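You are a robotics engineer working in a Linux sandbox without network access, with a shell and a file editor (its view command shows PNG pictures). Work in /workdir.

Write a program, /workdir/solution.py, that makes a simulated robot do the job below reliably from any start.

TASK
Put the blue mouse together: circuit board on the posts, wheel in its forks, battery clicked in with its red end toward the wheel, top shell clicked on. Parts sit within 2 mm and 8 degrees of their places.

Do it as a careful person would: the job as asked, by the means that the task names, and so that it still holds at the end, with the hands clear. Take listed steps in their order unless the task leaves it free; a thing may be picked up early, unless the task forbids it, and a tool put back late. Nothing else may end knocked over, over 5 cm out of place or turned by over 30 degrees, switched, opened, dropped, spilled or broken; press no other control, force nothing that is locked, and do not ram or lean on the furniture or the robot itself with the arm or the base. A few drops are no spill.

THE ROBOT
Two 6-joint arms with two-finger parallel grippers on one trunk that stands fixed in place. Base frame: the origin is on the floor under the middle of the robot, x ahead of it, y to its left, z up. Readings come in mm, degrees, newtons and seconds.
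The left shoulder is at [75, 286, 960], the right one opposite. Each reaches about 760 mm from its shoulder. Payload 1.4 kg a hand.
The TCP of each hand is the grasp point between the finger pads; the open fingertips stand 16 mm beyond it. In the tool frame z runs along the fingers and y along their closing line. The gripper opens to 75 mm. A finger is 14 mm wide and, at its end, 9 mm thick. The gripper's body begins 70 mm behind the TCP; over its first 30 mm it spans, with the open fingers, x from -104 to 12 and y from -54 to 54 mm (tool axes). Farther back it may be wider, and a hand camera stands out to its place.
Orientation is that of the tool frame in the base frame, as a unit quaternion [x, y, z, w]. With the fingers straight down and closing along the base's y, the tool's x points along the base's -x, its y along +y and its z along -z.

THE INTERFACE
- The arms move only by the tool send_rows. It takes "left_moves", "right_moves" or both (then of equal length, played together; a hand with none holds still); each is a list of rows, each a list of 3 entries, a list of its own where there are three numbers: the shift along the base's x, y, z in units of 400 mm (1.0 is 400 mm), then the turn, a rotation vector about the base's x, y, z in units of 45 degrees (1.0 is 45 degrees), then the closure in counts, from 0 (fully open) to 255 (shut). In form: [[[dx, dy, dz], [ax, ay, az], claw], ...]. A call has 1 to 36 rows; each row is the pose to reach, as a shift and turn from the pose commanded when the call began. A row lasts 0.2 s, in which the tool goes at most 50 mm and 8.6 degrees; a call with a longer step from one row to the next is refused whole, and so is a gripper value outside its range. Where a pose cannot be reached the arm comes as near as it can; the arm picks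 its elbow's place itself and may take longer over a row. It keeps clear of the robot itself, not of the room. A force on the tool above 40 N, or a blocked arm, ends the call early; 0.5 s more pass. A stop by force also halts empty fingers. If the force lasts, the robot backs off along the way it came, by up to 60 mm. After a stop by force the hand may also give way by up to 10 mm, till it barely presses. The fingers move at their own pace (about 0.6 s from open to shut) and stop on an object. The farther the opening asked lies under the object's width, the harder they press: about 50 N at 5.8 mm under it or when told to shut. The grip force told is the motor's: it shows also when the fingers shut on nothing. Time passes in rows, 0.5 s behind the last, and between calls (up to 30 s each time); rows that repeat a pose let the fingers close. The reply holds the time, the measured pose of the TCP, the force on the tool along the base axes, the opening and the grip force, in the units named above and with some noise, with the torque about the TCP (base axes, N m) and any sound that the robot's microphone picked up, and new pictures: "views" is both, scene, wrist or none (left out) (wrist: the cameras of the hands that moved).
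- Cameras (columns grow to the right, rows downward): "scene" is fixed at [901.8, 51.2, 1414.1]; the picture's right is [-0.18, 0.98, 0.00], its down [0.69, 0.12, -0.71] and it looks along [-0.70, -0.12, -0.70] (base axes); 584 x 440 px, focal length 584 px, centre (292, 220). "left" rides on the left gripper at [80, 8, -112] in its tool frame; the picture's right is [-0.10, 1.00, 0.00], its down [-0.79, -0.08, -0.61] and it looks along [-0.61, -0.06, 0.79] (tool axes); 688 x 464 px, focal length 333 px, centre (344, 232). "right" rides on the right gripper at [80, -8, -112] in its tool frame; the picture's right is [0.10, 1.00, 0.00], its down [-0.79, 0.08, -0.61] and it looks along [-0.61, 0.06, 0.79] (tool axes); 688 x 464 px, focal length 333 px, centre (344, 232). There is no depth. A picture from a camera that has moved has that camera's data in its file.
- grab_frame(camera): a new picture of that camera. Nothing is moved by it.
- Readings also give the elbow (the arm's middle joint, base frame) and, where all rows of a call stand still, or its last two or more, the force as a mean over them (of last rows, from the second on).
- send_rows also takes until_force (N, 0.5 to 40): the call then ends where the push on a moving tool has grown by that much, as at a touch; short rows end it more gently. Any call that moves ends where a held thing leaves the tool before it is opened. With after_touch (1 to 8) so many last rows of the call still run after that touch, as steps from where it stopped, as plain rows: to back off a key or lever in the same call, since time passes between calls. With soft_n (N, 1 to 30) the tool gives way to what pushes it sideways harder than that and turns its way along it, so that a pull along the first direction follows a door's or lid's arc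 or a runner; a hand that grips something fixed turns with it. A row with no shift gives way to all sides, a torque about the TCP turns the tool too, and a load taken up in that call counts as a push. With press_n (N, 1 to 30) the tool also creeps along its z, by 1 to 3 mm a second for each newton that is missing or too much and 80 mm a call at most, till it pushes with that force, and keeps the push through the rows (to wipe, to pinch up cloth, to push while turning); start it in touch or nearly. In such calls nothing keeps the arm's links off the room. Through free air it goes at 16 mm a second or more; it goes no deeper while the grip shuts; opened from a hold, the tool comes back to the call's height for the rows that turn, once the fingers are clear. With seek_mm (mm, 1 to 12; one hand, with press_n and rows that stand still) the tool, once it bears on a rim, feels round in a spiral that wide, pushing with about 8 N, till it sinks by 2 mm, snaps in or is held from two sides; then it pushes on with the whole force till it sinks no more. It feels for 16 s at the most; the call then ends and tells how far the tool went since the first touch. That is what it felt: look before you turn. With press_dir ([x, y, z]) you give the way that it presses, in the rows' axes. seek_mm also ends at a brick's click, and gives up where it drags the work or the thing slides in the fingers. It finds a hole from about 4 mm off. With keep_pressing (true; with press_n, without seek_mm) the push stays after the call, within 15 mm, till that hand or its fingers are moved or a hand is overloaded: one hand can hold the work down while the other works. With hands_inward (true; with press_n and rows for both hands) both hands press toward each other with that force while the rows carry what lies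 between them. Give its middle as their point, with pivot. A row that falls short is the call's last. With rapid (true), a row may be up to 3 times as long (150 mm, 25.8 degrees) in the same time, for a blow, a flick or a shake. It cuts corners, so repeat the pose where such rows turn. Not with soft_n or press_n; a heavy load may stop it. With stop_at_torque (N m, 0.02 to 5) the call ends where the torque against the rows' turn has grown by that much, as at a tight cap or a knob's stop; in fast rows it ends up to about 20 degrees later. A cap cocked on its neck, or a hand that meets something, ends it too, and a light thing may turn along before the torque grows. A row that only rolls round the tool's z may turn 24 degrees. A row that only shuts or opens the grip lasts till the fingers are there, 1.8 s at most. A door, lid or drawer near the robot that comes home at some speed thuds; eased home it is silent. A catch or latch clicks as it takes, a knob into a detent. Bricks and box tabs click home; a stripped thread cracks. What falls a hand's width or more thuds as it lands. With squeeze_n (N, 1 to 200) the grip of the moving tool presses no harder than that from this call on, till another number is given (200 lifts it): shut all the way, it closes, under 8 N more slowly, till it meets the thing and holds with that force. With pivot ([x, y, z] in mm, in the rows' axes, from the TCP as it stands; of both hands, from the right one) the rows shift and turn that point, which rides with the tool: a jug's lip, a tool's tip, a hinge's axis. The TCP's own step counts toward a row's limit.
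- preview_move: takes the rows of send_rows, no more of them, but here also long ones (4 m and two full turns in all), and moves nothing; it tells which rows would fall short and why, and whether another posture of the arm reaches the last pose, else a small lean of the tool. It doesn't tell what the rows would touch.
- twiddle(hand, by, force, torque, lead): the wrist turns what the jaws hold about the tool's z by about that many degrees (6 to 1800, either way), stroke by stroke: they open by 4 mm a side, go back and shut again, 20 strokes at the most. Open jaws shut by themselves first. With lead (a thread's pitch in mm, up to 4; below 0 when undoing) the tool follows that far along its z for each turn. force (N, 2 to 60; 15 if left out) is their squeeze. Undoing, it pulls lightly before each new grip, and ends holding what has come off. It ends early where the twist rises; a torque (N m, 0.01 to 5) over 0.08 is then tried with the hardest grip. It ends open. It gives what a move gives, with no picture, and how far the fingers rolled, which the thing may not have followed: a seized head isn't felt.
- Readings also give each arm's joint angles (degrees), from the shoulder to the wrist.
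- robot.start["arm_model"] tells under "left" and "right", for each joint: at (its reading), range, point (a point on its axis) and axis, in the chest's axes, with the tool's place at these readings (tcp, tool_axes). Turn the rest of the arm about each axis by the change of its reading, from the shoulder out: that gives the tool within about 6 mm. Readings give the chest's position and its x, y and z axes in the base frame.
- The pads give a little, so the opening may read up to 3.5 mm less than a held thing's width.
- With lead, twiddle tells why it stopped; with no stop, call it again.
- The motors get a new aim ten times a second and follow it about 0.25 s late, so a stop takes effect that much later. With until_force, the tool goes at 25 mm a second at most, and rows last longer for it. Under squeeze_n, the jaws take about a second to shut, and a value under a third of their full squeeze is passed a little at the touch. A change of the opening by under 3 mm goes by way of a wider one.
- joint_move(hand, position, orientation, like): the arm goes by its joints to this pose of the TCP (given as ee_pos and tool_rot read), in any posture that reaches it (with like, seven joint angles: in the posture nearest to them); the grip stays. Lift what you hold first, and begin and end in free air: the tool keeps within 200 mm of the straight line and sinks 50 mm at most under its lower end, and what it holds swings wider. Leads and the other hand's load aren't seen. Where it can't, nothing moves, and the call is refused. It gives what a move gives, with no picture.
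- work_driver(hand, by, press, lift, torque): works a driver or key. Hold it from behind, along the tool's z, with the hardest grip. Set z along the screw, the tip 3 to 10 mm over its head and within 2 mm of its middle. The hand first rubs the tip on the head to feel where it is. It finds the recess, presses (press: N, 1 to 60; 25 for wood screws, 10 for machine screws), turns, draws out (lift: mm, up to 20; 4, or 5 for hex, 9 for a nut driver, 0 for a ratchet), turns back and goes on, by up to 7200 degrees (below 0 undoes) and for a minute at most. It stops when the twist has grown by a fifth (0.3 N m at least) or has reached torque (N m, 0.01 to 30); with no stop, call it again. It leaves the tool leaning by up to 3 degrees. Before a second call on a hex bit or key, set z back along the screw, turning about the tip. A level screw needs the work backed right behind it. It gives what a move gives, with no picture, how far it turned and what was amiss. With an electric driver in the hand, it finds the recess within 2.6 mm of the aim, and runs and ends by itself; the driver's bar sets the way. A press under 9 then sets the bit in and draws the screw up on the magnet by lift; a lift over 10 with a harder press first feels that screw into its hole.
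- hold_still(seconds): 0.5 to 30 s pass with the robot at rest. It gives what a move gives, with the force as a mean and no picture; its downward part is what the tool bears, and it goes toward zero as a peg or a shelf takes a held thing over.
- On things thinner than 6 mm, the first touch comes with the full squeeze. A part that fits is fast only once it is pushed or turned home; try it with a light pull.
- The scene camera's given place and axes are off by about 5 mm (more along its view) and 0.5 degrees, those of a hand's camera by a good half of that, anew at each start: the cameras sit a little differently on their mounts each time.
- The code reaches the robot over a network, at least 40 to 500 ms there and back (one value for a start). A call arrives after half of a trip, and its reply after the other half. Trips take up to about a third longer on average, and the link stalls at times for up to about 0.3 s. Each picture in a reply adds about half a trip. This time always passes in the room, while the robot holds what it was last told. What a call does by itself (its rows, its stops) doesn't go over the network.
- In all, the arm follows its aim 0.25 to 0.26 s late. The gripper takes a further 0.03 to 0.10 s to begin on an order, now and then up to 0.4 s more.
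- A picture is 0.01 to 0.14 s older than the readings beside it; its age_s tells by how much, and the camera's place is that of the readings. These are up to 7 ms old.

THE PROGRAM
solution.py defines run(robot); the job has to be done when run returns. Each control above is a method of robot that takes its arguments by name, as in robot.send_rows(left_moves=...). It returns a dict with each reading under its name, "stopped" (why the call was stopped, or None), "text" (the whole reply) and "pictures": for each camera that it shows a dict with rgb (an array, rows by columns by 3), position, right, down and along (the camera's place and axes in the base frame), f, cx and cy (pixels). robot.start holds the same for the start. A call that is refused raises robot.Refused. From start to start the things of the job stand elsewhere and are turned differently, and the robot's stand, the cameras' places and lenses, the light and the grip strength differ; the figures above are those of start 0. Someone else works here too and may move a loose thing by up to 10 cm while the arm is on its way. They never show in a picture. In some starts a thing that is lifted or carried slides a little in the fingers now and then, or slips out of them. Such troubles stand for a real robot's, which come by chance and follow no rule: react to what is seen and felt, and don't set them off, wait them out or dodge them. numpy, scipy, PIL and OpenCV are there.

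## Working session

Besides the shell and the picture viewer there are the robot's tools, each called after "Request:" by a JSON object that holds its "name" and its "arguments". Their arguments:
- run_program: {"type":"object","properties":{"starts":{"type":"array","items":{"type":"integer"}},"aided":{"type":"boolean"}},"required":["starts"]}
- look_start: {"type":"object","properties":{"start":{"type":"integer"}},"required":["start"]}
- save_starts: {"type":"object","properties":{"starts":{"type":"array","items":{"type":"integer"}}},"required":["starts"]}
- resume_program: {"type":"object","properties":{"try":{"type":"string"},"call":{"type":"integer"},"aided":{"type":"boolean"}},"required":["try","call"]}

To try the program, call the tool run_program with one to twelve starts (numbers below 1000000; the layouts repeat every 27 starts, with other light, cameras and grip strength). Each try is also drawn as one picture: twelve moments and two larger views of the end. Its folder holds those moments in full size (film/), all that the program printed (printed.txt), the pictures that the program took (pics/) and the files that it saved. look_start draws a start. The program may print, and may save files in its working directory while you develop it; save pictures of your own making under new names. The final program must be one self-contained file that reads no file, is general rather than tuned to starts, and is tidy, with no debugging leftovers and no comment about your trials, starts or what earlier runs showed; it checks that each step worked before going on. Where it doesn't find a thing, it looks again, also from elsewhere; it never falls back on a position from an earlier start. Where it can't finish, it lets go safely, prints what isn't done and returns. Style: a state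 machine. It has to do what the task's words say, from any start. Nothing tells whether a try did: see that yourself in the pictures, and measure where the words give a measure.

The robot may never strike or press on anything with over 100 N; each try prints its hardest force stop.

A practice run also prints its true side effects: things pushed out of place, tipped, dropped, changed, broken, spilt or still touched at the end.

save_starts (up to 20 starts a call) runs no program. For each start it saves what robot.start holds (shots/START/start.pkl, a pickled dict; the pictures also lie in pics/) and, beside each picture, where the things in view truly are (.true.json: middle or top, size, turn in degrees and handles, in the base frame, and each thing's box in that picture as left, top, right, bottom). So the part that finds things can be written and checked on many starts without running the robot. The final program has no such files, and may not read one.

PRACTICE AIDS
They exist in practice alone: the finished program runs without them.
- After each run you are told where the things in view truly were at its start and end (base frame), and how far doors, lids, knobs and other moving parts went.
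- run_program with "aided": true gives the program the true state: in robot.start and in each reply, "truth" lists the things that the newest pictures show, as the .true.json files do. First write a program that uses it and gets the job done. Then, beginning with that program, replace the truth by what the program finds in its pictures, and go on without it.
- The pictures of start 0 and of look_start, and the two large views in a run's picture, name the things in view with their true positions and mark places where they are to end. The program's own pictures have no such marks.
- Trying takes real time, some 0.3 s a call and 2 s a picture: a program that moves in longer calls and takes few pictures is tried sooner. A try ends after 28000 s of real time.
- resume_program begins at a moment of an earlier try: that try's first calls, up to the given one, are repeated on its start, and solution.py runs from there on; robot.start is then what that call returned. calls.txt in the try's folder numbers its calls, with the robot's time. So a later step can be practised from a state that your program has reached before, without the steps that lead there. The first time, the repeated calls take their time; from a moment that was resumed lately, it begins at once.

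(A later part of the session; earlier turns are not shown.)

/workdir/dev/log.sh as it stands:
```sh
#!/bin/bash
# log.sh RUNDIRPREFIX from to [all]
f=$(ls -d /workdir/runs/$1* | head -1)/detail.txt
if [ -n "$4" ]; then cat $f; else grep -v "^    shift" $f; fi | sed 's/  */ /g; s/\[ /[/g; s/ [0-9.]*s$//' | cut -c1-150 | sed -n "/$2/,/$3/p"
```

Request:
{"name": "run_program", "arguments": {"starts": [348,318,329,24]}}

```text
start 348: the program ran to its end; ended at 348 s after 217 calls; force stops 0; side effects: none; picture: runs/046_start348/film.png
truly, at the start (base frame, mm): mouse circuit board middle [253.0, 133.0, 769.0], turned -29.0 degrees; orange scroll wheel middle [350.0, 53.0, 777.0], turned -45.0 degrees; mouse battery middle [425.0, -72.0, 771.0], turned -45.0 degrees; blue top shell middle [470.0, -117.0, 778.0], turned -45.0 degrees; 6 mm case screw middle [432.0, 152.0, 767.0], turned -123.0 degrees; 6 mm case screw middle [426.0, 167.0, 767.0], turned 163.0 degrees; 6 mm case screw middle [436.0, 145.0, 767.0], turned 129.0 degrees; 8 mm case screw middle [446.0, 144.0, 772.0], turned 153.0 degrees; 6 mm case screw middle [433.0, 162.0, 768.0], turned 48.0 degrees; 8 mm case screw middle [456.0, 140.0, 773.0], turned -108.0 degrees; 6 mm case screw middle [431.0, 177.0, 767.0], turned 51.0 degrees; 6 mm case screw middle [445.0, 150.0, 767.0], turned -33.0 degrees; 6 mm case screw middle [439.0, 164.0, 767.0], turned 2.0 degrees; mouse bottom shell middle [375.0, -21.0, 772.0], turned -45.0 degrees; screw tub middle [464.0, 156.0, 787.0], turned -45.0 degrees; 6 mm case screw middle [452.0, 156.0, 767.0], turned 164.0 degrees
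truly, at the end (base frame, mm): mouse circuit board middle [391.0, -1.0, 779.0], turned -47.0 degrees; orange scroll wheel middle [396.0, 3.0, 785.0], turned -47.0 degrees; mouse battery middle [355.0, -35.0, 775.0], turned -47.0 degrees; blue top shell middle [371.0, -20.0, 786.0], turned -47.0 degrees; green screwdriver middle [262.0, 421.0, 771.0], turned 43.0 degrees; eraser middle [354.0, 379.0, 764.0], turned -43.0 degrees; yellow screwdriver middle [271.0, 269.0, 766.0], turned 129.0 degrees; smartphone middle [351.0, 289.0, 764.0], turned -55.0 degrees; monitor plug middle [243.0, 500.0, 767.0], turned 34.0 degrees; keypad phone middle [376.0, 443.0, 766.0], turned -58.0 degrees; wired mouse middle [426.0, 381.0, 779.0], turned -57.0 degrees; memory stick middle [503.0, 309.0, 823.0], turned -130.0 degrees; memory stick middle [397.0, 516.0, 762.0], turned -101.0 degrees; memory stick middle [518.0, 325.0, 817.0], turned -124.0 degrees; memory stick middle [515.0, 311.0, 820.0], turned 51.0 degrees; memory stick middle [525.0, 333.0, 814.0], turned -124.0 degrees
truly, parts that move: bench drawer slides from 0 (shut) to 300 (open) mm: 0 at the start, 0 to 0 on the way, 0 at the end
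BURIED at about 180 195
Setback with the circuit board: it has stopped 6 mm above its seat.
The mouse is put together.
END calls 217 t=348 cpu=23

start 318: the program ran to its end; ended at 1230 s after 495 calls; force stops 0; side effects: none; picture: runs/046_start318/film.png
truly, at the start (base frame, mm): mouse circuit board middle [265.0, 168.0, 769.0], turned -65.0 degrees; orange scroll wheel middle [421.0, 124.0, 777.0], turned -45.0 degrees; mouse battery middle [496.0, -1.0, 771.0], turned -45.0 degrees; blue top shell middle [541.0, -46.0, 778.0], turned -45.0 degrees; yellow screwdriver middle [342.0, 340.0, 766.0], turned 129.0 degrees; smartphone middle [422.0, 360.0, 764.0], turned -55.0 degrees; 8 mm case screw middle [517.0, 215.0, 772.0], turned 153.0 degrees; 6 mm case screw middle [516.0, 252.0, 767.0], turned -83.0 degrees; 6 mm case screw middle [520.0, 239.0, 767.0], turned 91.0 degrees; 6 mm case screw middle [523.0, 227.0, 767.0], turned 164.0 degrees; screw tub middle [535.0, 226.0, 787.0], turned -45.0 degrees; 6 mm case screw middle [526.0, 239.0, 768.0], turned -177.0 degrees; 8 mm case screw middle [537.0, 221.0, 773.0], turned 155.0 degrees; 6 mm case screw middle [532.0, 257.0, 767.0], turned 125.0 degrees; mouse bottom shell middle [445.0, 49.0, 772.0], turned -45.0 degrees; 6 mm case screw middle [541.0, 249.0, 769.0], turned 90.0 degrees
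truly, at the end (base frame, mm): mouse circuit board middle [149.0, 183.0, 769.0], turned -90.0 degrees; orange scroll wheel middle [417.0, 134.0, 777.0], turned -46.0 degrees; mouse battery middle [490.0, 8.0, 771.0], turned -46.0 degrees; blue top shell middle [534.0, -38.0, 778.0], turned -46.0 degrees; green screwdriver middle [333.0, 492.0, 771.0], turned 43.0 degrees; yellow screwdriver middle [342.0, 340.0, 766.0], turned 129.0 degrees; smartphone middle [422.0, 360.0, 764.0], turned -55.0 degrees; keyboard receiver middle [251.0, 583.0, 789.0], turned 138.0 degrees; eraser middle [424.0, 450.0, 764.0], turned -43.0 degrees; monitor plug middle [313.0, 571.0, 767.0], turned 34.0 degrees; keypad phone middle [447.0, 513.0, 766.0], turned -58.0 degrees; wired mouse middle [497.0, 452.0, 779.0], turned -57.0 degrees; memory stick middle [574.0, 380.0, 823.0], turned -130.0 degrees; memory stick middle [586.0, 382.0, 820.0], turned 51.0 degrees; screw tub middle [535.0, 226.0, 787.0], turned -45.0 degrees; memory stick middle [467.0, 587.0, 762.0], turned -101.0 degrees
truly, parts that move: bench drawer slides from 0 (shut) to 300 (open) mm: 0 at the start, 0 to 0 on the way, 0 at the end; keyboard tray slides from 0 (shut) to 240 (open) mm: 0 at the start, 0 to 0 on the way, 0 at the end
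BURIED at about 155 184
Setback with the circuit board: the circuit board was not found.
Setback with the circuit board: the circuit board was not found.
Setback with the circuit board: the circuit board was not found.
Setback with the circuit board: the circuit board was not found.
Setback with the circuit board: the circuit board was not found.
Setback with the circuit board: the circuit board was not found.
Setback with the circuit board: the circuit board was not found.
Setback with the circuit board: the circuit board was not found.
Setback with the circuit board: the circuit board was not found.
Setback with the circuit board: the circuit board was not found.
Setback with the circuit board: the circuit board was not found.
Setback with the circuit board: the circuit board was not found.
Setback with the circuit board: the circuit board was not found.
Setback with the circuit board: the circuit board was not found.
Setback with the circuit board: the circuit board was not found.
Setback with the circuit board: the circuit board was not found.
Setback with the circuit board: the circuit board was not found.
Not done: circuit board, wheel, battery, top shell.
END calls 495 t=1230 cpu=165

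start 329: the program ran to its end; ended at 357 s after 189 calls; force stops 0; side effects: none; picture: runs/046_start329/film.png
truly, at the start (base frame, mm): mouse circuit board middle [235.0, 189.0, 769.0], turned 88.0 degrees; orange scroll wheel middle [315.0, 89.0, 777.0], turned -45.0 degrees; mouse battery middle [390.0, -36.0, 771.0], turned -45.0 degrees; blue top shell middle [435.0, -81.0, 778.0], turned -45.0 degrees; 8 mm case screw middle [382.0, 193.0, 769.0], turned -135.0 degrees; 8 mm case screw middle [411.0, 180.0, 772.0], turned 153.0 degrees; 8 mm case screw middle [407.0, 153.0, 767.0], turned 60.0 degrees; 6 mm case screw middle [397.0, 187.0, 767.0], turned -123.0 degrees; 8 mm case screw middle [420.0, 175.0, 773.0], turned -108.0 degrees; 8 mm case screw middle [411.0, 158.0, 767.0], turned -108.0 degrees; 8 mm case screw middle [409.0, 169.0, 768.0], turned 166.0 degrees; 6 mm case screw middle [400.0, 181.0, 767.0], turned 129.0 degrees; 6 mm case screw middle [391.0, 202.0, 767.0], turned 163.0 degrees; 6 mm case screw middle [382.0, 212.0, 767.0], turned 114.0 degrees; 6 mm case screw middle [406.0, 175.0, 768.0], turned -98.0 degrees; screw tub middle [428.0, 191.0, 787.0], turned -45.0 degrees
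truly, at the end (base frame, mm): orange scroll wheel middle [365.0, 41.0, 785.0], turned -44.0 degrees; blue top shell middle [341.0, 17.0, 786.0], turned -44.0 degrees; smartphone middle [316.0, 325.0, 764.0], turned -55.0 degrees; yellow screwdriver middle [236.0, 304.0, 766.0], turned 129.0 degrees; green screwdriver middle [227.0, 457.0, 771.0], turned 43.0 degrees; eraser middle [318.0, 414.0, 764.0], turned -43.0 degrees; wired mouse middle [391.0, 417.0, 779.0], turned -57.0 degrees; memory stick middle [468.0, 345.0, 823.0], turned -130.0 degrees; keypad phone middle [341.0, 478.0, 766.0], turned -58.0 degrees; memory stick middle [480.0, 346.0, 820.0], turned 51.0 degrees; memory stick middle [483.0, 361.0, 817.0], turned -124.0 degrees; memory stick middle [489.0, 369.0, 814.0], turned -124.0 degrees; memory stick middle [498.0, 317.0, 827.0], turned 52.0 degrees; memory stick middle [497.0, 377.0, 812.0], turned -124.0 degrees; memory stick middle [501.0, 383.0, 811.0], turned -124.0 degrees; memory stick marked OK middle [501.0, 389.0, 812.0], turned -127.0 degrees
truly, parts that move: bench drawer slides from 0 (shut) to 300 (open) mm: 0 at the start, 0 to 0 on the way, 0 at the end
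BURIED at about 177 223
The mouse is put together.
END calls 189 t=356 cpu=26

start 24: the program ran to its end; ended at 328 s after 209 calls; force stops 0; side effects: none; picture: runs/046_start24/film.png
truly, at the start (base frame, mm): mouse circuit board middle [253.0, 133.0, 769.0], turned -29.0 degrees; orange scroll wheel middle [350.0, 53.0, 777.0], turned -45.0 degrees; mouse battery middle [425.0, -72.0, 771.0], turned -45.0 degrees; blue top shell middle [470.0, -117.0, 778.0], turned -45.0 degrees; yellow screwdriver middle [271.0, 269.0, 766.0], turned 129.0 degrees; 6 mm case screw middle [426.0, 167.0, 767.0], turned 163.0 degrees; 6 mm case screw middle [432.0, 152.0, 767.0], turned -123.0 degrees; 6 mm case screw middle [433.0, 162.0, 768.0], turned 48.0 degrees; 6 mm case screw middle [436.0, 145.0, 767.0], turned 129.0 degrees; 8 mm case screw middle [446.0, 144.0, 772.0], turned 153.0 degrees; 6 mm case screw middle [431.0, 177.0, 767.0], turned 51.0 degrees; 8 mm case screw middle [445.0, 133.0, 768.0], turned 166.0 degrees; 8 mm case screw middle [456.0, 140.0, 773.0], turned -108.0 degrees; 6 mm case screw middle [442.0, 139.0, 768.0], turned -98.0 degrees; 6 mm case screw middle [445.0, 150.0, 767.0], turned -33.0 degrees; screw tub middle [464.0, 156.0, 787.0], turned -45.0 degrees
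truly, at the end (base frame, mm): mouse circuit board middle [394.0, -5.0, 779.0], turned -45.0 degrees; orange scroll wheel middle [398.0, -1.0, 785.0], turned -45.0 degrees; mouse battery middle [359.0, -40.0, 774.0], turned -45.0 degrees; blue top shell middle [374.0, -24.0, 786.0], turned -44.0 degrees; green screwdriver middle [262.0, 421.0, 771.0], turned 43.0 degrees; eraser middle [354.0, 379.0, 764.0], turned -43.0 degrees; yellow screwdriver middle [271.0, 269.0, 766.0], turned 129.0 degrees; smartphone middle [351.0, 289.0, 764.0], turned -55.0 degrees; keyboard receiver middle [180.0, 512.0, 789.0], turned 138.0 degrees; monitor plug middle [243.0, 500.0, 767.0], turned 34.0 degrees; keypad phone middle [376.0, 443.0, 766.0], turned -58.0 degrees; wired mouse middle [426.0, 381.0, 779.0], turned -57.0 degrees; memory stick middle [503.0, 309.0, 823.0], turned -130.0 degrees; memory stick middle [518.0, 325.0, 817.0], turned -124.0 degrees; memory stick middle [515.0, 311.0, 820.0], turned 51.0 degrees; memory stick middle [525.0, 333.0, 814.0], turned -124.0 degrees
truly, parts that move: bench drawer slides from 0 (shut) to 300 (open) mm: 0 at the start, 0 to 0 on the way, 0 at the end
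BURIED at about 177 148
The mouse is put together.
END calls 209 t=328 cpu=19
```

```bash
cd /workdir; for s in 348 329 24; do sed -n '/BURIED/,/== carry/p' runs/046_start$s/detail.txt | grep -E "^==|recognise circ" | cut -c1-130; done; dev/log.sh 046_start318 BURIED 'Setback' | head -60
```

```text
== find circuit board  #32 t=59 cpu=5
      recognise circuit board [245.8 208.9 773.2] 1.01 n431 [253.2 210.3 756.7] 0.2s
== plan circuit board  #34 t=62 cpu=6
== reach circuit board  #34 t=62 cpu=6 ('left', (0, 6, 10.8), 0, False, -1, 0, 0, '')
== pick circuit board  #44 t=78 cpu=7
== carry circuit board  #47 t=82 cpu=7
== find circuit board  #25 t=53 cpu=5
      recognise circuit board [198.9 224.6 773.2] 1.00 n428 [201.2 222.3 756. ] 0.4s
== plan circuit board  #27 t=56 cpu=6
== reach circuit board  #27 t=56 cpu=6 ('left', (0, 6, 10.8), 0, False, 1, 15, 0, '')
== pick circuit board  #35 t=70 cpu=7
== carry circuit board  #38 t=75 cpu=7
== find circuit board  #30 t=53 cpu=5
      recognise circuit board [198.2 143.3 773.2] 1.05 n417 [199.  139.8 760.5] 0.4s
== plan circuit board  #32 t=56 cpu=6
== reach circuit board  #32 t=56 cpu=7 ('right', (0, 6, 8), 1, False, 1, 15, -4, '')
== pick circuit board  #42 t=76 cpu=7
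== carry circuit board  #45 t=80 cpu=8
BURIED at about 155 184
== find circuit board #36 t=61 cpu=4
 travel #37 left [269.1 169.5 873.2] miss [-1.6 -0.6 -0.8] q [31. 11. 119. 53. 89. -1.] F [0.3 -0.2 0.9]
 look #38 left camera fingers *1.11 s0.5 d0.2 n237
 recognise circuit board [270.4 168.7 772.2] 0.01 n329 [277.1 154.2 770.5]
 travel #39 left [250. 360. 1005.] miss [-2.4 -2.9 2.4] q [-18. -17. 113. 73. 85. -18.] F [0.2 -0.1 -0.2]
 travel #41 left [424.1 67.8 946.7] miss [0.8 -2.1 -0.2] q [32. 38. 60. 73. 89. -1.] F [-2.5 2. -0.9]
 look #42 left camera fingers *0.64 s0.2 d0.1 n239
 travel #43 left [250. 360. 1005.] miss [0.3 -1.3 -1.2] q [-18. -17. 113. 74. 85. -17.] F [1.3 -0.2 1.2]
 travel #44 right [451.8 -278.9 956.1] miss [-0.6 1. 0.1] q [3. 28. 74. 68. 90. -0.] F [-2.1 -0.3 -1.2]
 look #45 right camera fingers 0.41 s2.4 d6.6 n255
 recognise circuit board [485.6 -277.1 773.2] 0.02 n273 [472.3 -295.2 759.7]
 travel #46 right [250. -360. 1005.] miss [-1.2 0.5 -1.4] q [-17. -19. 114. 71. 86. -17.] F [0.9 0.2 0.9]
 travel #47 left [359.8 227.6 946.7] miss [2.4 0.4 2.4] q [13. 10. 102. 61. 89. -0.] F [-1.7 0.5 -0.6]
 look #48 left camera fingers *0.81 s0.3 d0.0 n239
 travel #49 left [250. 360. 1005.] miss [-2.3 -1.8 0.5] q [-18. -17. 113. 73. 85. -17.] F [1.4 -0.4 0.9]
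 travel #50 right [415.3 -208.3 956.1] miss [3.3 -1.3 -2.1] q [15. 21. 84. 65. 90. 0.] F [-2.7 -0.7 -1.2]
 look #51 right camera fingers 0.44 s4.1 d13.3 n218
 recognise circuit board [448.1 -199.9 773.2] 0.02 n267 [430.5 -190.8 758.5]
 travel #52 right [421.9 -134.5 946.7] miss [2.4 -0.9 -1.2] q [25. 28. 76. 66. 90. 0.] F [-1.4 -0.3 -0.6]
 look #53 right camera fingers 0.53 s2.4 d6.8 n253
 travel #54 right [283.4 21.8 946.7] miss [-0.2 0.8 1.9] q [55. 27. 78. 65. 90. -0.] F [-1. -1.4 -0.4]
 look #55 right camera fingers *0.98 s2.4 d6.8 n254
 travel #56 right [250. -360. 1005.] miss [-1.4 2.2 0.3] q [-18. -20. 114. 70. 86. -17.] F [1. 0.4 1.2]
 travel #57 left [504.4 78.6 938. ] miss [1.7 -1.2 -0.8] q [26. 45. 51. 66. 89. -1.] F [-1.6 0.8 -0.7]
 look #58 left camera fingers 0.55 s0.5 d0.1 n238
 travel #59 left [250. 360. 1005.] miss [1. -0.4 -0.2] q [-18. -18. 113. 73. 85. -17.] F [1.1 -0.4 1. ]
 travel #60 right [489.6 -252.2 956.1] miss [4. 2.1 -2.4] q [6. 37. 59. 74. 90. -0.] F [-2.9 -0.4 -1.1]
 look #61 right camera fingers 0.30 s0.3 d0.0 n252
 recognise circuit board [523.3 -248.4 773.2] 0.01 n269 [516.3 -229.6 761.5]
Setback with the circuit board: the circuit board was not found.
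```

View /workdir/runs/046_start318/fits1.jpg

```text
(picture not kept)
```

```bash
cd /workdir; cat src/d_vision.py | sed -n '1,135p'; grep -n "^SURE\|^PLAUS\|CLEAR =" src/*; grep -n "def blobs" -A32 src/g_sight.py
```

```text
# ---------------------------------------------------------------- fitting models to pictures

BACKGROUND = np.array([165.0, 165.0, 155.0])
EDGE_SPACING, EDGE_NOISE = 2.5, 1.0     # pixels


def spread_out(counts):
    """For groups of these sizes: each member's group, and its rank in the group."""
    group = np.repeat(np.arange(len(counts)), counts)
    return group, np.arange(len(group)) - (np.cumsum(counts) - counts)[group]


class Picture:
    """One camera picture. Its frame is the camera's pose: x right, y down, z along the view."""

    def __init__(self, data):
        self.rgb = np.ascontiguousarray(data["rgb"])
        self.smooth = cv2.GaussianBlur(self.rgb.astype(np.float32), (0, 0), 0.6)
        axes = np.c_[data["right"], data["down"], data["along"]]
        self.frame = pose(data["position"], Rotation.from_matrix(axes).as_matrix())
        self.focal = float(data["f"])
        self.centre = np.array([data["cx"], data["cy"]], float) - 0.5
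        self.size = np.array(self.rgb.shape[1::-1])

    def halved(self):
        small = copy.copy(self)
        vars(small).pop("slopes", None)
        small.smooth, small.balanced = cv2.pyrDown(self.smooth), cv2.pyrDown(self.balanced)
        small.focal, small.centre, small.size = self.focal / 2, self.centre / 2, (self.size + 1) // 2
        return small

    def balanced(self):
        """The picture without its colour cast."""
        colours = self.smooth[::2, ::2].reshape(-1, 3)
        brightness = colours.sum(1)
        white = np.median(colours[(brightness >= np.percentile(brightness, 60)) & (colours.max(1) < 250)
                                  | (brightness <= np.percentile(brightness, 1))], axis=0) + 1
        return self.smooth * (white.mean() / white)

    def slopes(self):
        soft = cv2.GaussianBlur(self.smooth, (0, 0), 1.0)
        return np.pad(np.dstack(np.gradient(soft, axis=(1, 0))), ((100, 100), (100, 100), (0, 0)))

    def pyramid(self, pixels):
        """Ever finer copies of the picture, from one in which this span is at most 100 pixels."""
        return (self.halved.pyramid(pixels / 2) if pixels > 100 else []) + [self]

    def project(self, points):
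        """Pixels of points that are given in the camera's axes."""
        return points[..., :2] / np.maximum(points[..., 2:], 1.0) * self.focal + self.centre

    def ray(self, pixels):
        flat = (np.asarray(pixels, float) - self.centre) / self.focal
        return np.concatenate([flat, np.ones(flat.shape[:-1] + (1,))], -1)

    def contains(self, pixels, margin=2):
        return ((pixels > margin) & (pixels < self.size - 1 - margin)).all(-1)

    def read(self, pixels):
        grid = np.float32(pixels).reshape(len(pixels), -1, 2)
        found = cv2.remap(self.smooth, grid, None, cv2.INTER_LINEAR, borderMode=cv2.BORDER_REPLICATE)
        return found.reshape(pixels.shape[:-1] + (3,))


class Drawing:
    """What a picture should show of some models, each at a pose in the camera's axes."""

    def __init__(self, picture, placed):
        self.picture = picture
        up = picture.frame[2, :3]
        corners, normals, colours, owners = [], [], [], []
        for index, (model, frame) in enumerate(placed):
            points = apply(frame, model.points)[model.faces]
            normal = model.normals @ frame[:3, :3].T
            shown = ((points[:, 0] * normal).sum(1) < 0) & (points[:, :, 2].min(1) > 5)
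            light = 0.6 + 0.4 * np.clip(normal[shown] @ up, 0, 1)
            corners.append(points[shown])
            normals.append(normal[shown])
            colours.append(model.colours[shown] * light[:, None])
            owners.append(np.full(shown.sum(), index))
        corners, self.normals = np.concatenate(corners), np.concatenate(normals)
        self.colours = np.vstack(colours + [BACKGROUND])
        self.owners = np.concatenate(owners + [[-1]])
        self.offsets = (corners[:, 0] * self.normals).sum(1)
        self.flat = picture.project(corners)
        self.sides = np.roll(self.flat, 1, axis=1) - self.flat
        self.low, self.high = self.flat.min(1), self.flat.max(1)

    def cast(self, pixels):
        """The nearest face at each pixel (-1 for none) and its depth."""
        order = np.argsort(pixels[:, 1])
        first, last = np.searchsorted(pixels[order, 1], [self.low[:, 1], self.high[:, 1]])
        face, rank = spread_out(last - first)
        row = order[first[face] + rank]
        near = (pixels[row, 0] >= self.low[face, 0]) & (pixels[row, 0] <= self.high[face, 0])
        row, face = row[near], face[near]
        a, b = self.flat[face] - pixels[row, None], self.sides[face]
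        inside = (a[..., 0] * b[..., 1] >= a[..., 1] * b[..., 0]).all(1)
        row, face = row[inside], face[inside]
        depth = self.offsets[face] / (self.picture.ray(pixels[row]) * self.normals[face]).sum(1)
        order = np.argsort(-depth)
        faces, depths = np.full(len(pixels), -1), np.full(len(pixels), np.inf)
        faces[row[order]], depths[row[order]] = face[order], depth[order]
        return faces, depths

    def likeness(self):
        """How well the tints of the first model agree with the picture's, up to 1."""
        own = self.owners[:-1] == 0
        spans = np.linspace(self.low[own].min(0), self.high[own].max(0), 30)
        pixels = np.stack(np.meshgrid(*spans.T), -1).reshape(-1, 2)
        faces = self.cast(pixels)[0]
        shown = (self.owners[faces] == 0) & self.picture.contains(pixels)
        columns, rows = np.round(pixels[shown]).astype(int).T
        colours = np.array([self.picture.balanced[rows, columns], self.colours[faces[shown]]])
        brightness = colours.mean(2, keepdims=True)
        tints = (colours - brightness) / (brightness + 12)
        seen, wanted = unit((tints / np.sqrt((tints ** 2).sum(2, keepdims=True) + 0.1)).reshape(2, tints[0].size))
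        return seen @ wanted


class Edges:
    """Points on a model's visible edges, with the colour step that each should show."""

    def __init__(self, picture, model, frame, others=(), least=10.0):
        points = apply(frame, model.points)
        facing = ((points[model.faces[:, 0]] * (model.normals @ frame[:3, :3].T)).sum(1) < 0)[model.sides]
        ends = model.edges[(facing[:, 0] != facing[:, 1]) | (facing[:, 0] & model.sharp)]
        is_seam = np.r_[np.zeros(len(ends), bool), np.ones(len(model.lines), bool)]
        ends = np.vstack([ends, model.lines])
        flat = picture.project(points)
        along = flat[ends[:, 1]] - flat[ends[:, 0]]
        length = np.minimum(np.linalg.norm(along, axis=1), 1000) * (points[ends, 2].min(1) > 5)
src/g_sight.py:5:PLAUSIBLE, SURE, CLEAR = 0.31, 0.39, 0.6
86:def blobs(picture, camera, part):
87-    """Places on the bench where the picture shows something like the part, each with its misfit."""
88-    height = BENCH_HEIGHT + part.rest + part.patch[2]
89-
90-    def on_bench(pixel):
91-        ray = camera[:3, :3] @ picture.ray(pixel)
92-        depth = (height - camera[2, 3]) / min(ray[2], -0.1)
93-        return camera[:3, 3] + depth * ray, depth / picture.focal
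94-
95-    def disc(width):
96-        return cv2.getStructuringElement(cv2.MORPH_ELLIPSE, (int(width / on_bench(picture.centre)[1] / 2) * 2 + 1,) * 2)
97-
98-    if part is TUB:
99-        specks = cv2.morphologyEx(picture.smooth.min(2), cv2.MORPH_TOPHAT, disc(8))
100-        glitter = cv2.GaussianBlur(specks, (0, 0), len(disc(14)))
101-        rows, columns = np.nonzero((glitter == cv2.dilate(glitter, np.ones_like(disc(80)))) & (glitter > 1))
102-        found = [(np.log(glitter.max() / glitter[v, u]), on_bench((u, v))[0]) for u, v in zip(columns, rows)]
103-    else:
104-        _, _, stats, centres = cv2.connectedComponentsWithStats(colour_mask(picture, part, disc))
105-        found = [(abs(np.log(area * scale ** 2 / part.area)), place)
106-                 for area, (place, scale) in zip(stats[1:, cv2.CC_STAT_AREA], map(on_bench, centres[1:]))]
107-    return [(misfit, place) for misfit, place in found if misfit < 1.9 and 150 < place[0] < 720 and abs(place[1]) < 600]
108-
109-
110-def recognise(picture, camera, part, model, place, lean, others=()):
111-    """Tries the part's model at a place in every heading, and leaning if it may; gives the best fit."""
112-    view = inverse(camera)
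113-    depth = apply(view, place)[2]
114-    levels = picture.pyramid(1.5 * model.length * picture.focal / depth)
115-    reach = int(max(16, 0.22 * model.length) * levels[0].focal / depth) + 2
116-    firmness = np.linalg.inv(spreads(10, (lean / 2 + 3, lean / 2 + 3, 10)))
117-    best = None
118-    slants = np.outer((22, 44, 64, 80), Y) * DEG if part is WHEEL else at_height(circle(22 * DEG, 6), 0)
```

```bash
cd /workdir/dev; sed -n 1,35p ../src/c_parts.py; sed -n 92,107p ../src/c_parts.py; grep -n "def box" -A8 ../src/b_mesh.py;  grep -n "def finish" -A25 ../src/b_mesh.py; sed -n '/== plan circ/,/BURIED/p' ../runs/046_start348/detail.txt | cut -c1-150 | sed 's/  */ /g' | head -50
```

```text
GREY, WHITE, STEEL, DULL = (100, 106, 110), (215, 215, 205), (175, 172, 160), (120, 120, 116)
GREEN, BLACK, CREAM, RED = (50, 100, 65), (48, 48, 48), (190, 180, 135), (195, 45, 45)
GOLD, ORANGE, BLUE, PALE = (200, 150, 50), (215, 100, 30), (45, 90, 170), (165, 165, 160)
DARK, TAUPE, SAND = (25, 30, 45), (120, 112, 102), (160, 152, 142)

# Each part's x points to the mouse's right, its y to the mouse's front (the wheel's end), its z up.
STATIONS = 58 * np.array([-1, -.965, -.91, -.83, -.72, -.55, -.3, 0, .3, .55, .72, .83, .91, .965, 1])


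def half_width(y):
    return 29.05 * (1 - np.abs(y / 59.55) ** 3.17) ** (1 / 3.17)


def bottom_shell():
    model = Model()
    outline = mirrored(np.c_[half_width(STATIONS), STATIONS])
    inside = outline * (0.88, 0.94)
    model.loft([at_height(outline, 0), at_height(outline, 7.1), at_height(inside, 7.1), at_height(inside, 1)], GREY)
    outer, inner = (mirrored(np.vstack([np.multiply(quarter, (1, -1)), quarter[-2::-1]])) for quarter in (
        [(12.4, 55.2), (17.0, 52.1), (21.5, 45.2), (25.3, 30.3), (26.4, 0)],
        [(11.8, 53.7), (15.7, 51.3), (20.0, 44.9), (23.8, 30.3), (24.9, 0)]))
    model.loft([at_height(outer, 1.2), at_height(outer, 11), at_height(inner, 11), at_height(inner, 2)], GREY)
    for side in (-1, 1):
        model.lathe((side * 12, 15, 0), Z, [(3.35, 2), (3.35, 5.1)], GREY, 12)
        model.lathe((side * 12, 15, 0), Z, [(1.55, 5.1), (1.55, 9.8), (0.3, 12.5)], [DULL, DULL, STEEL, STEEL], 10)
        for span in ((-49.8, -35.1), (-9.2, 5.4)):
            model.box((side * 8.4, side * 9.65), span, (2, 9.6), GREY)
    model.box((-12, 12), (40.5, 43.4), (2, 5.1), GREY)
    for span in ((-50.3, -48.8), (3.4, 5.9)):
        model.box((-7.3, 7.3), span, (2, 15.1), [DULL, DULL, STEEL])
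    for xs, ys in (((-4.15, 4.15), (-5.85, -4.05)), ((-0.9, 0.9), (-9.1, -0.8)), ((-3.7, 3.7), (-40.8, -39.1))):
        model.box(xs, ys, (2, 2.1), WHITE)
    return model.finish()



def screw_tub():
    model = Model()
    outline = circle(1, 32)
    outline /= (np.abs(outline) ** 5).sum(1, keepdims=True) ** (1 / 5)
    model.loft([at_height(outline * (69.7 - inset, 58.5 - inset), z)
                for inset, z in ((11, 0), (0, 53), (3.7, 53), (14.7, 3))], [TAUPE, TAUPE, SAND, TAUPE, TAUPE])
    return model.finish(clarity=0.85, size_doubt=0.01)


# Cuts through a finger: tool z, front and back x, thickness at front and back, gap to the pad's plane.
FINGER = np.array([(16, 3.4, -7.2, 2.7, 2, 0), (13, 3.2, -10.2, 3.5, 3, 0), (8, 3.4, -15.1, 4.2, 4, 0),
                   (0, 3.4, -22.5, 5.7, 5, 0.2), (-10, 3.2, -31.5, 7.5, 6, 0.8), (-25, 3.7, -45, 13, 8, 1.7),
                   (-45, 3.3, -60.5, 22, 10, 2.4), (-68, 10, -90, 23, 12, 3.5)])


30:    def box(self, xs, ys, zs, colour):
31-        corners = [(xs[0], ys[0]), (xs[1], ys[0]), (xs[1], ys[1]), (xs[0], ys[1])]
32-        self.loft([at_height(corners, z) for z in zs], colour)
33-
34-    def lathe(self, origin, axis, profile, colours, sides=20):
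35-        """A solid of revolution; the profile holds (radius, place along the axis)."""
36-        u = np.roll(axis, 1)
37-        ring = circle(1 / np.sqrt(np.sinc(2 / sides)), sides) @ np.array([u, np.cross(axis, u)])
38-        self.loft([np.asarray(origin) + r * ring + h * axis for r, h in profile], colours)
71:    def finish(self, clarity=1.0, likeness=None, size_doubt=0.003, exact=None):
72-        """Finds the edges. Clarity and likeness tell how well the real thing's edges and colours match the model's,
73-        size_doubt how far its apparent size may be off. Points that are not exact only hide what lies behind."""
74-        self.clarity, self.likeness, self.size_doubt = clarity, likeness, size_doubt
75-        self.faces, self.colours = np.array(self.faces), np.array(self.colours, float)
76-        a, b, c = self.points[self.faces].transpose(1, 0, 2)
77-        self.normals = unit(np.cross(b - a, c - a))
78-        shared = {}
79-        for index, face in enumerate(self.faces.tolist()):
80-            for i in range(3):
81-                shared.setdefault(tuple(sorted((face[i], face[i - 1]))), []).append(index)
82-        shared = {ends: sides for ends, sides in shared.items()
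83-                  if len(sides) == 2 and (exact is None or exact[list(ends)].all())}
84-        self.edges, self.sides = np.array(list(shared)), np.array(list(shared.values()))
85-        one, two = self.sides.T
86-        self.sharp = ((self.normals[one] * self.normals[two]).sum(1) < np.cos(38 * DEG)) | (
87-            self.colours[one] != self.colours[two]).any(1)
88-        self.lines = np.array(self.lines, int).reshape(-1, 2)
89-        self.length = np.ptp(self.points, axis=0).max()
90-        return self
91-
92-
93-def at_height(flat, z):
94-    return np.c_[np.asarray(flat, float), np.broadcast_to(z, len(flat))]
95-
96-
== plan circuit board #7 t=15 cpu=5
 grip #8 62.0 -> 62.1 0.0 F [-0.2 0.3 -0.2]
 travel #9 left [253.6 134.5 822.3] miss [-2. 0.2 -1.2] q [ 34. 31. 107. 58. 84. 17.] F [-1.9 1.2 0. ]
 look #10 left camera fingers *1.05 s0.5 d0.2 n262
 circuit board NO 0.00 s0.4 d0.9 n373 | 0.00 s0.3 d1.5 n391 [-197. -2.8 -10.1 -0.2 0.5 16.1] 0.5s
 shift #11 asked [ -1.5 -0. -25.5] went [ -2.4 0. -26. ] twist 0.1 lead [-0.6 -0.1 -1. ] F [0.2 0.2 1.1] op 62.1
 shift #12 asked [ 0.4 -0. -2.5] went [ 0.1 0.5 -3. ] twist 0.3 lead [-0.4 -0.5 -0.5] F [-0.5 0.3 0.2] op 62.1
 shift #13 asked [ 0.4 -0.3 -2.5] went [ 0.6 -0.6 -2.8] twist 0.2 lead [-0.6 -0.2 -0.3] F [-0.4 0.1 1. ] op 62.1
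 shift #14 asked [ 0. 0.1 -2.5] went [ 0.6 -0. -1.4] twist 0.0 lead [-1.2 -0.1 -1.4] F [0. 0. 0.6] op 62.1
 shift #15 asked [-0.3 0.1 -2.5] went [ 0.1 0.1 -2.1] twist 0.1 lead [-1.7 -0.1 -1.9] F [-0.1 -0.4 0.7] op 62.1
 shift #16 asked [-0.4 0. -2.5] went [-0.8 0.2 -2.5] twist 0.0 lead [-1.3 -0.3 -2. ] F [ 0.2 -0.1 1. ] op 62.1
 shift #17 asked [ 0.1 -0.1 -2.5] went [-0.7 0.6 -3.8] twist 0.3 lead [-0.7 -0.9 -0.6] F [-1.1 0.4 0.6] op 62.1
 shift #18 asked [ 0.5 -0.4 -2.5] went [-0.8 0.4 -1.8] twist 0.2 lead [ 0.5 -1.6 -1.4] F [-1.1 1. 1.4] op 62.1
 shift #19 asked [ 0.9 -0.7 -2.5] went [-0.3 0.2 -1.6] twist 0.1 lead [ 1.7 -2.4 -2.3] F [-1. 0.9 2.4] op 62.1
 shift #20 asked [ 0.9 -0.8 -2.5] went [-0.2 -0.3 -0.3] twist 0.2 lead [ 2.8 -2.9 -4.6] F [-1. 1.4 3.5] op 61.9
 exert #21 0 went [0.1 0.2 0.3] lead [-0.1 -0.2 -0.3] F [ 0.9 -0.2 1.5] op 61.9 
 grip #22 0.0 -> 0.0 39.8 F [ 0.6 -0.3 3.2]
 shift #23 asked [ 0. 0. 18.] went [ 2.3 -2. 8.7] twist 1.0 lead [2.5 0.3 2.4] F [ 0.5 -0. -1.2] op 0.0
 shift #24 asked [-41.3 52.9 1. ] went [-40.1 55.9 2.7] twist 1.1 lead [ 1.3 -1.7 0.7] F [ 1.1 -1. -1.1] op 0.0
 shift #25 asked [-5.1 2.6 -1.4] went [-5. 2.9 -1.4] twist 0.1 lead [ 1.3 -2. 0.7] F [ 1.7 -0.9 -0.8] op 0.0
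 shift #26 asked [ -0.6 -0. -14.6] went [ 2.4 -1.8 -14.1] twist 0.6 lead [-1.6 -0.3 0.2] F [-0.4 0.3 0.6] op 0.0
 shift #27 asked [-2.8 1.6 0. ] went [-3.6 1.8 -0.5] twist 0.4 lead [-0.9 -0.5 0.6] F [ 1. -0.5 -0.7] op 0.0
 shift #28 asked [-18. -0. 0.] went [-18.2 1.1 -0.6] twist 0.3 lead [-0.8 -1.6 1.3] F [ 1.6 -0. -0.8] op 0.0
 shift #29 asked [-1.6 -1. 0. ] went [-2.5 -1. 0.6] twist 0.0 lead [ 0.1 -1.5 0.7] F [ 1.4 0.2 -0.8] op 0.0
 grip #30 62.0 -> 62.2 0.0 F [ 0.1 0.3 -0. ]
 shift #31 asked [45. 0. 8.] went [44.4 -0.6 6.3] twist 0.6 lead [0.1 0.4 1.5] F [-2.4 0.2 0.5] op 62.2
 shift #32 asked [ 0. 0. 40.] went [-1.5 1.1 40.1] twist 0.7 lead [ 1.3 -0.6 1.4] F [-0.1 -0.5 -0.9] op 62.2
BURIED at about 180 195
== plan circuit board #34 t=62 cpu=6
== reach circuit board #34 t=62 cpu=6 ('left', (0, 6, 10.8), 0, False, -1, 0, 0, '')
 grip #35 27.2 -> 27.4 0.0 F [-0.5 0.6 -0.4]
 travel #36 left [256.5 213.7 830.8] miss [ 0.3 0.2 -0.5] q [ 12. 4. 137. 40. 88. 65.] F [ 0.6 -0.5 -0.1]
 look #37 left camera fingers *0.76 s0.9 d0.4 n254
 tub of screws ok *0.46 s3.1 d8.7 n466 [461.1 158.9 755.2] 0.3s
 circuit board ok *0.99 s2.4 d2.7 n415 [-248.5 51.1 -8.8 -0.3 0.3 3.1] 0.1s
 shift #38 asked [ 1.1 2.2 -24.5] went [ 3.4 1.7 -23.9] twist 0.7 lead [-2.1 1.3 -1.3] F [ 0.3 -0.4 1.1] op 27.4
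 shift #39 asked [-2. 0.7 -3.1] went [-3. 1.1 -3.3] twist 0.2 lead [-1.2 1. -1.1] F [ 0.6 -0.4 0.5] op 27.4
 look #40 left camera fingers *0.73 s0.7 d0.3 n250
 circuit board ok *0.97 s1.2 d0.7 n470 [-248.5 51.2 -8.9 -0.4 0.2 3. ] 0.0s
 shift #41 asked [ 0.5 0.6 -18.2] went [ 1.9 0.7 -19.8] twist 0.1 lead [-2.6 1.3 0.3] F [ 0.1 -0.4 1.1] op 27.4
 shift #42 asked [-1.2 -0.1 0. ] went [-2.9 0.6 -1. ] twist 0.4 lead [-1.1 0.6 1.2] F [ 0.9 -0.5 -0.3] op 27.4
 shift #43 asked [ 0.8 -0.3 0. ] went [ 0.5 -0.4 -0.2] twist 0.1 lead [-0.9 0.7 1.4] F [ 0. -0.2 0.1] op 27.4
 look #44 left camera fingers *0.68 s0.6 d0.3 n250
 circuit board ok *0.96 s0.7 d0.6 n465 [-248.5 51.2 -8.8 -0.5 0.2 3. ] 0.0s
== pick circuit board #44 t=78 cpu=7
 grip #45 0.0 -> 13.9 52.2 F [-0.1 0.1 0.6]
 shift #46 asked [ 0. 0. 35.] went [-2.2 0.8 33.9] twist 0.2 lead [1.4 0. 2.3] F [-0.1 -0.1 -1. ] op 13.9
 look #47 left camera
 circuit board ok *0.94 s0.4 d0.3 n388 [-251. 50.1 25. -0.7 0.9 2.8] 0.1s
== carry circuit board #47 t=82 cpu=7
```

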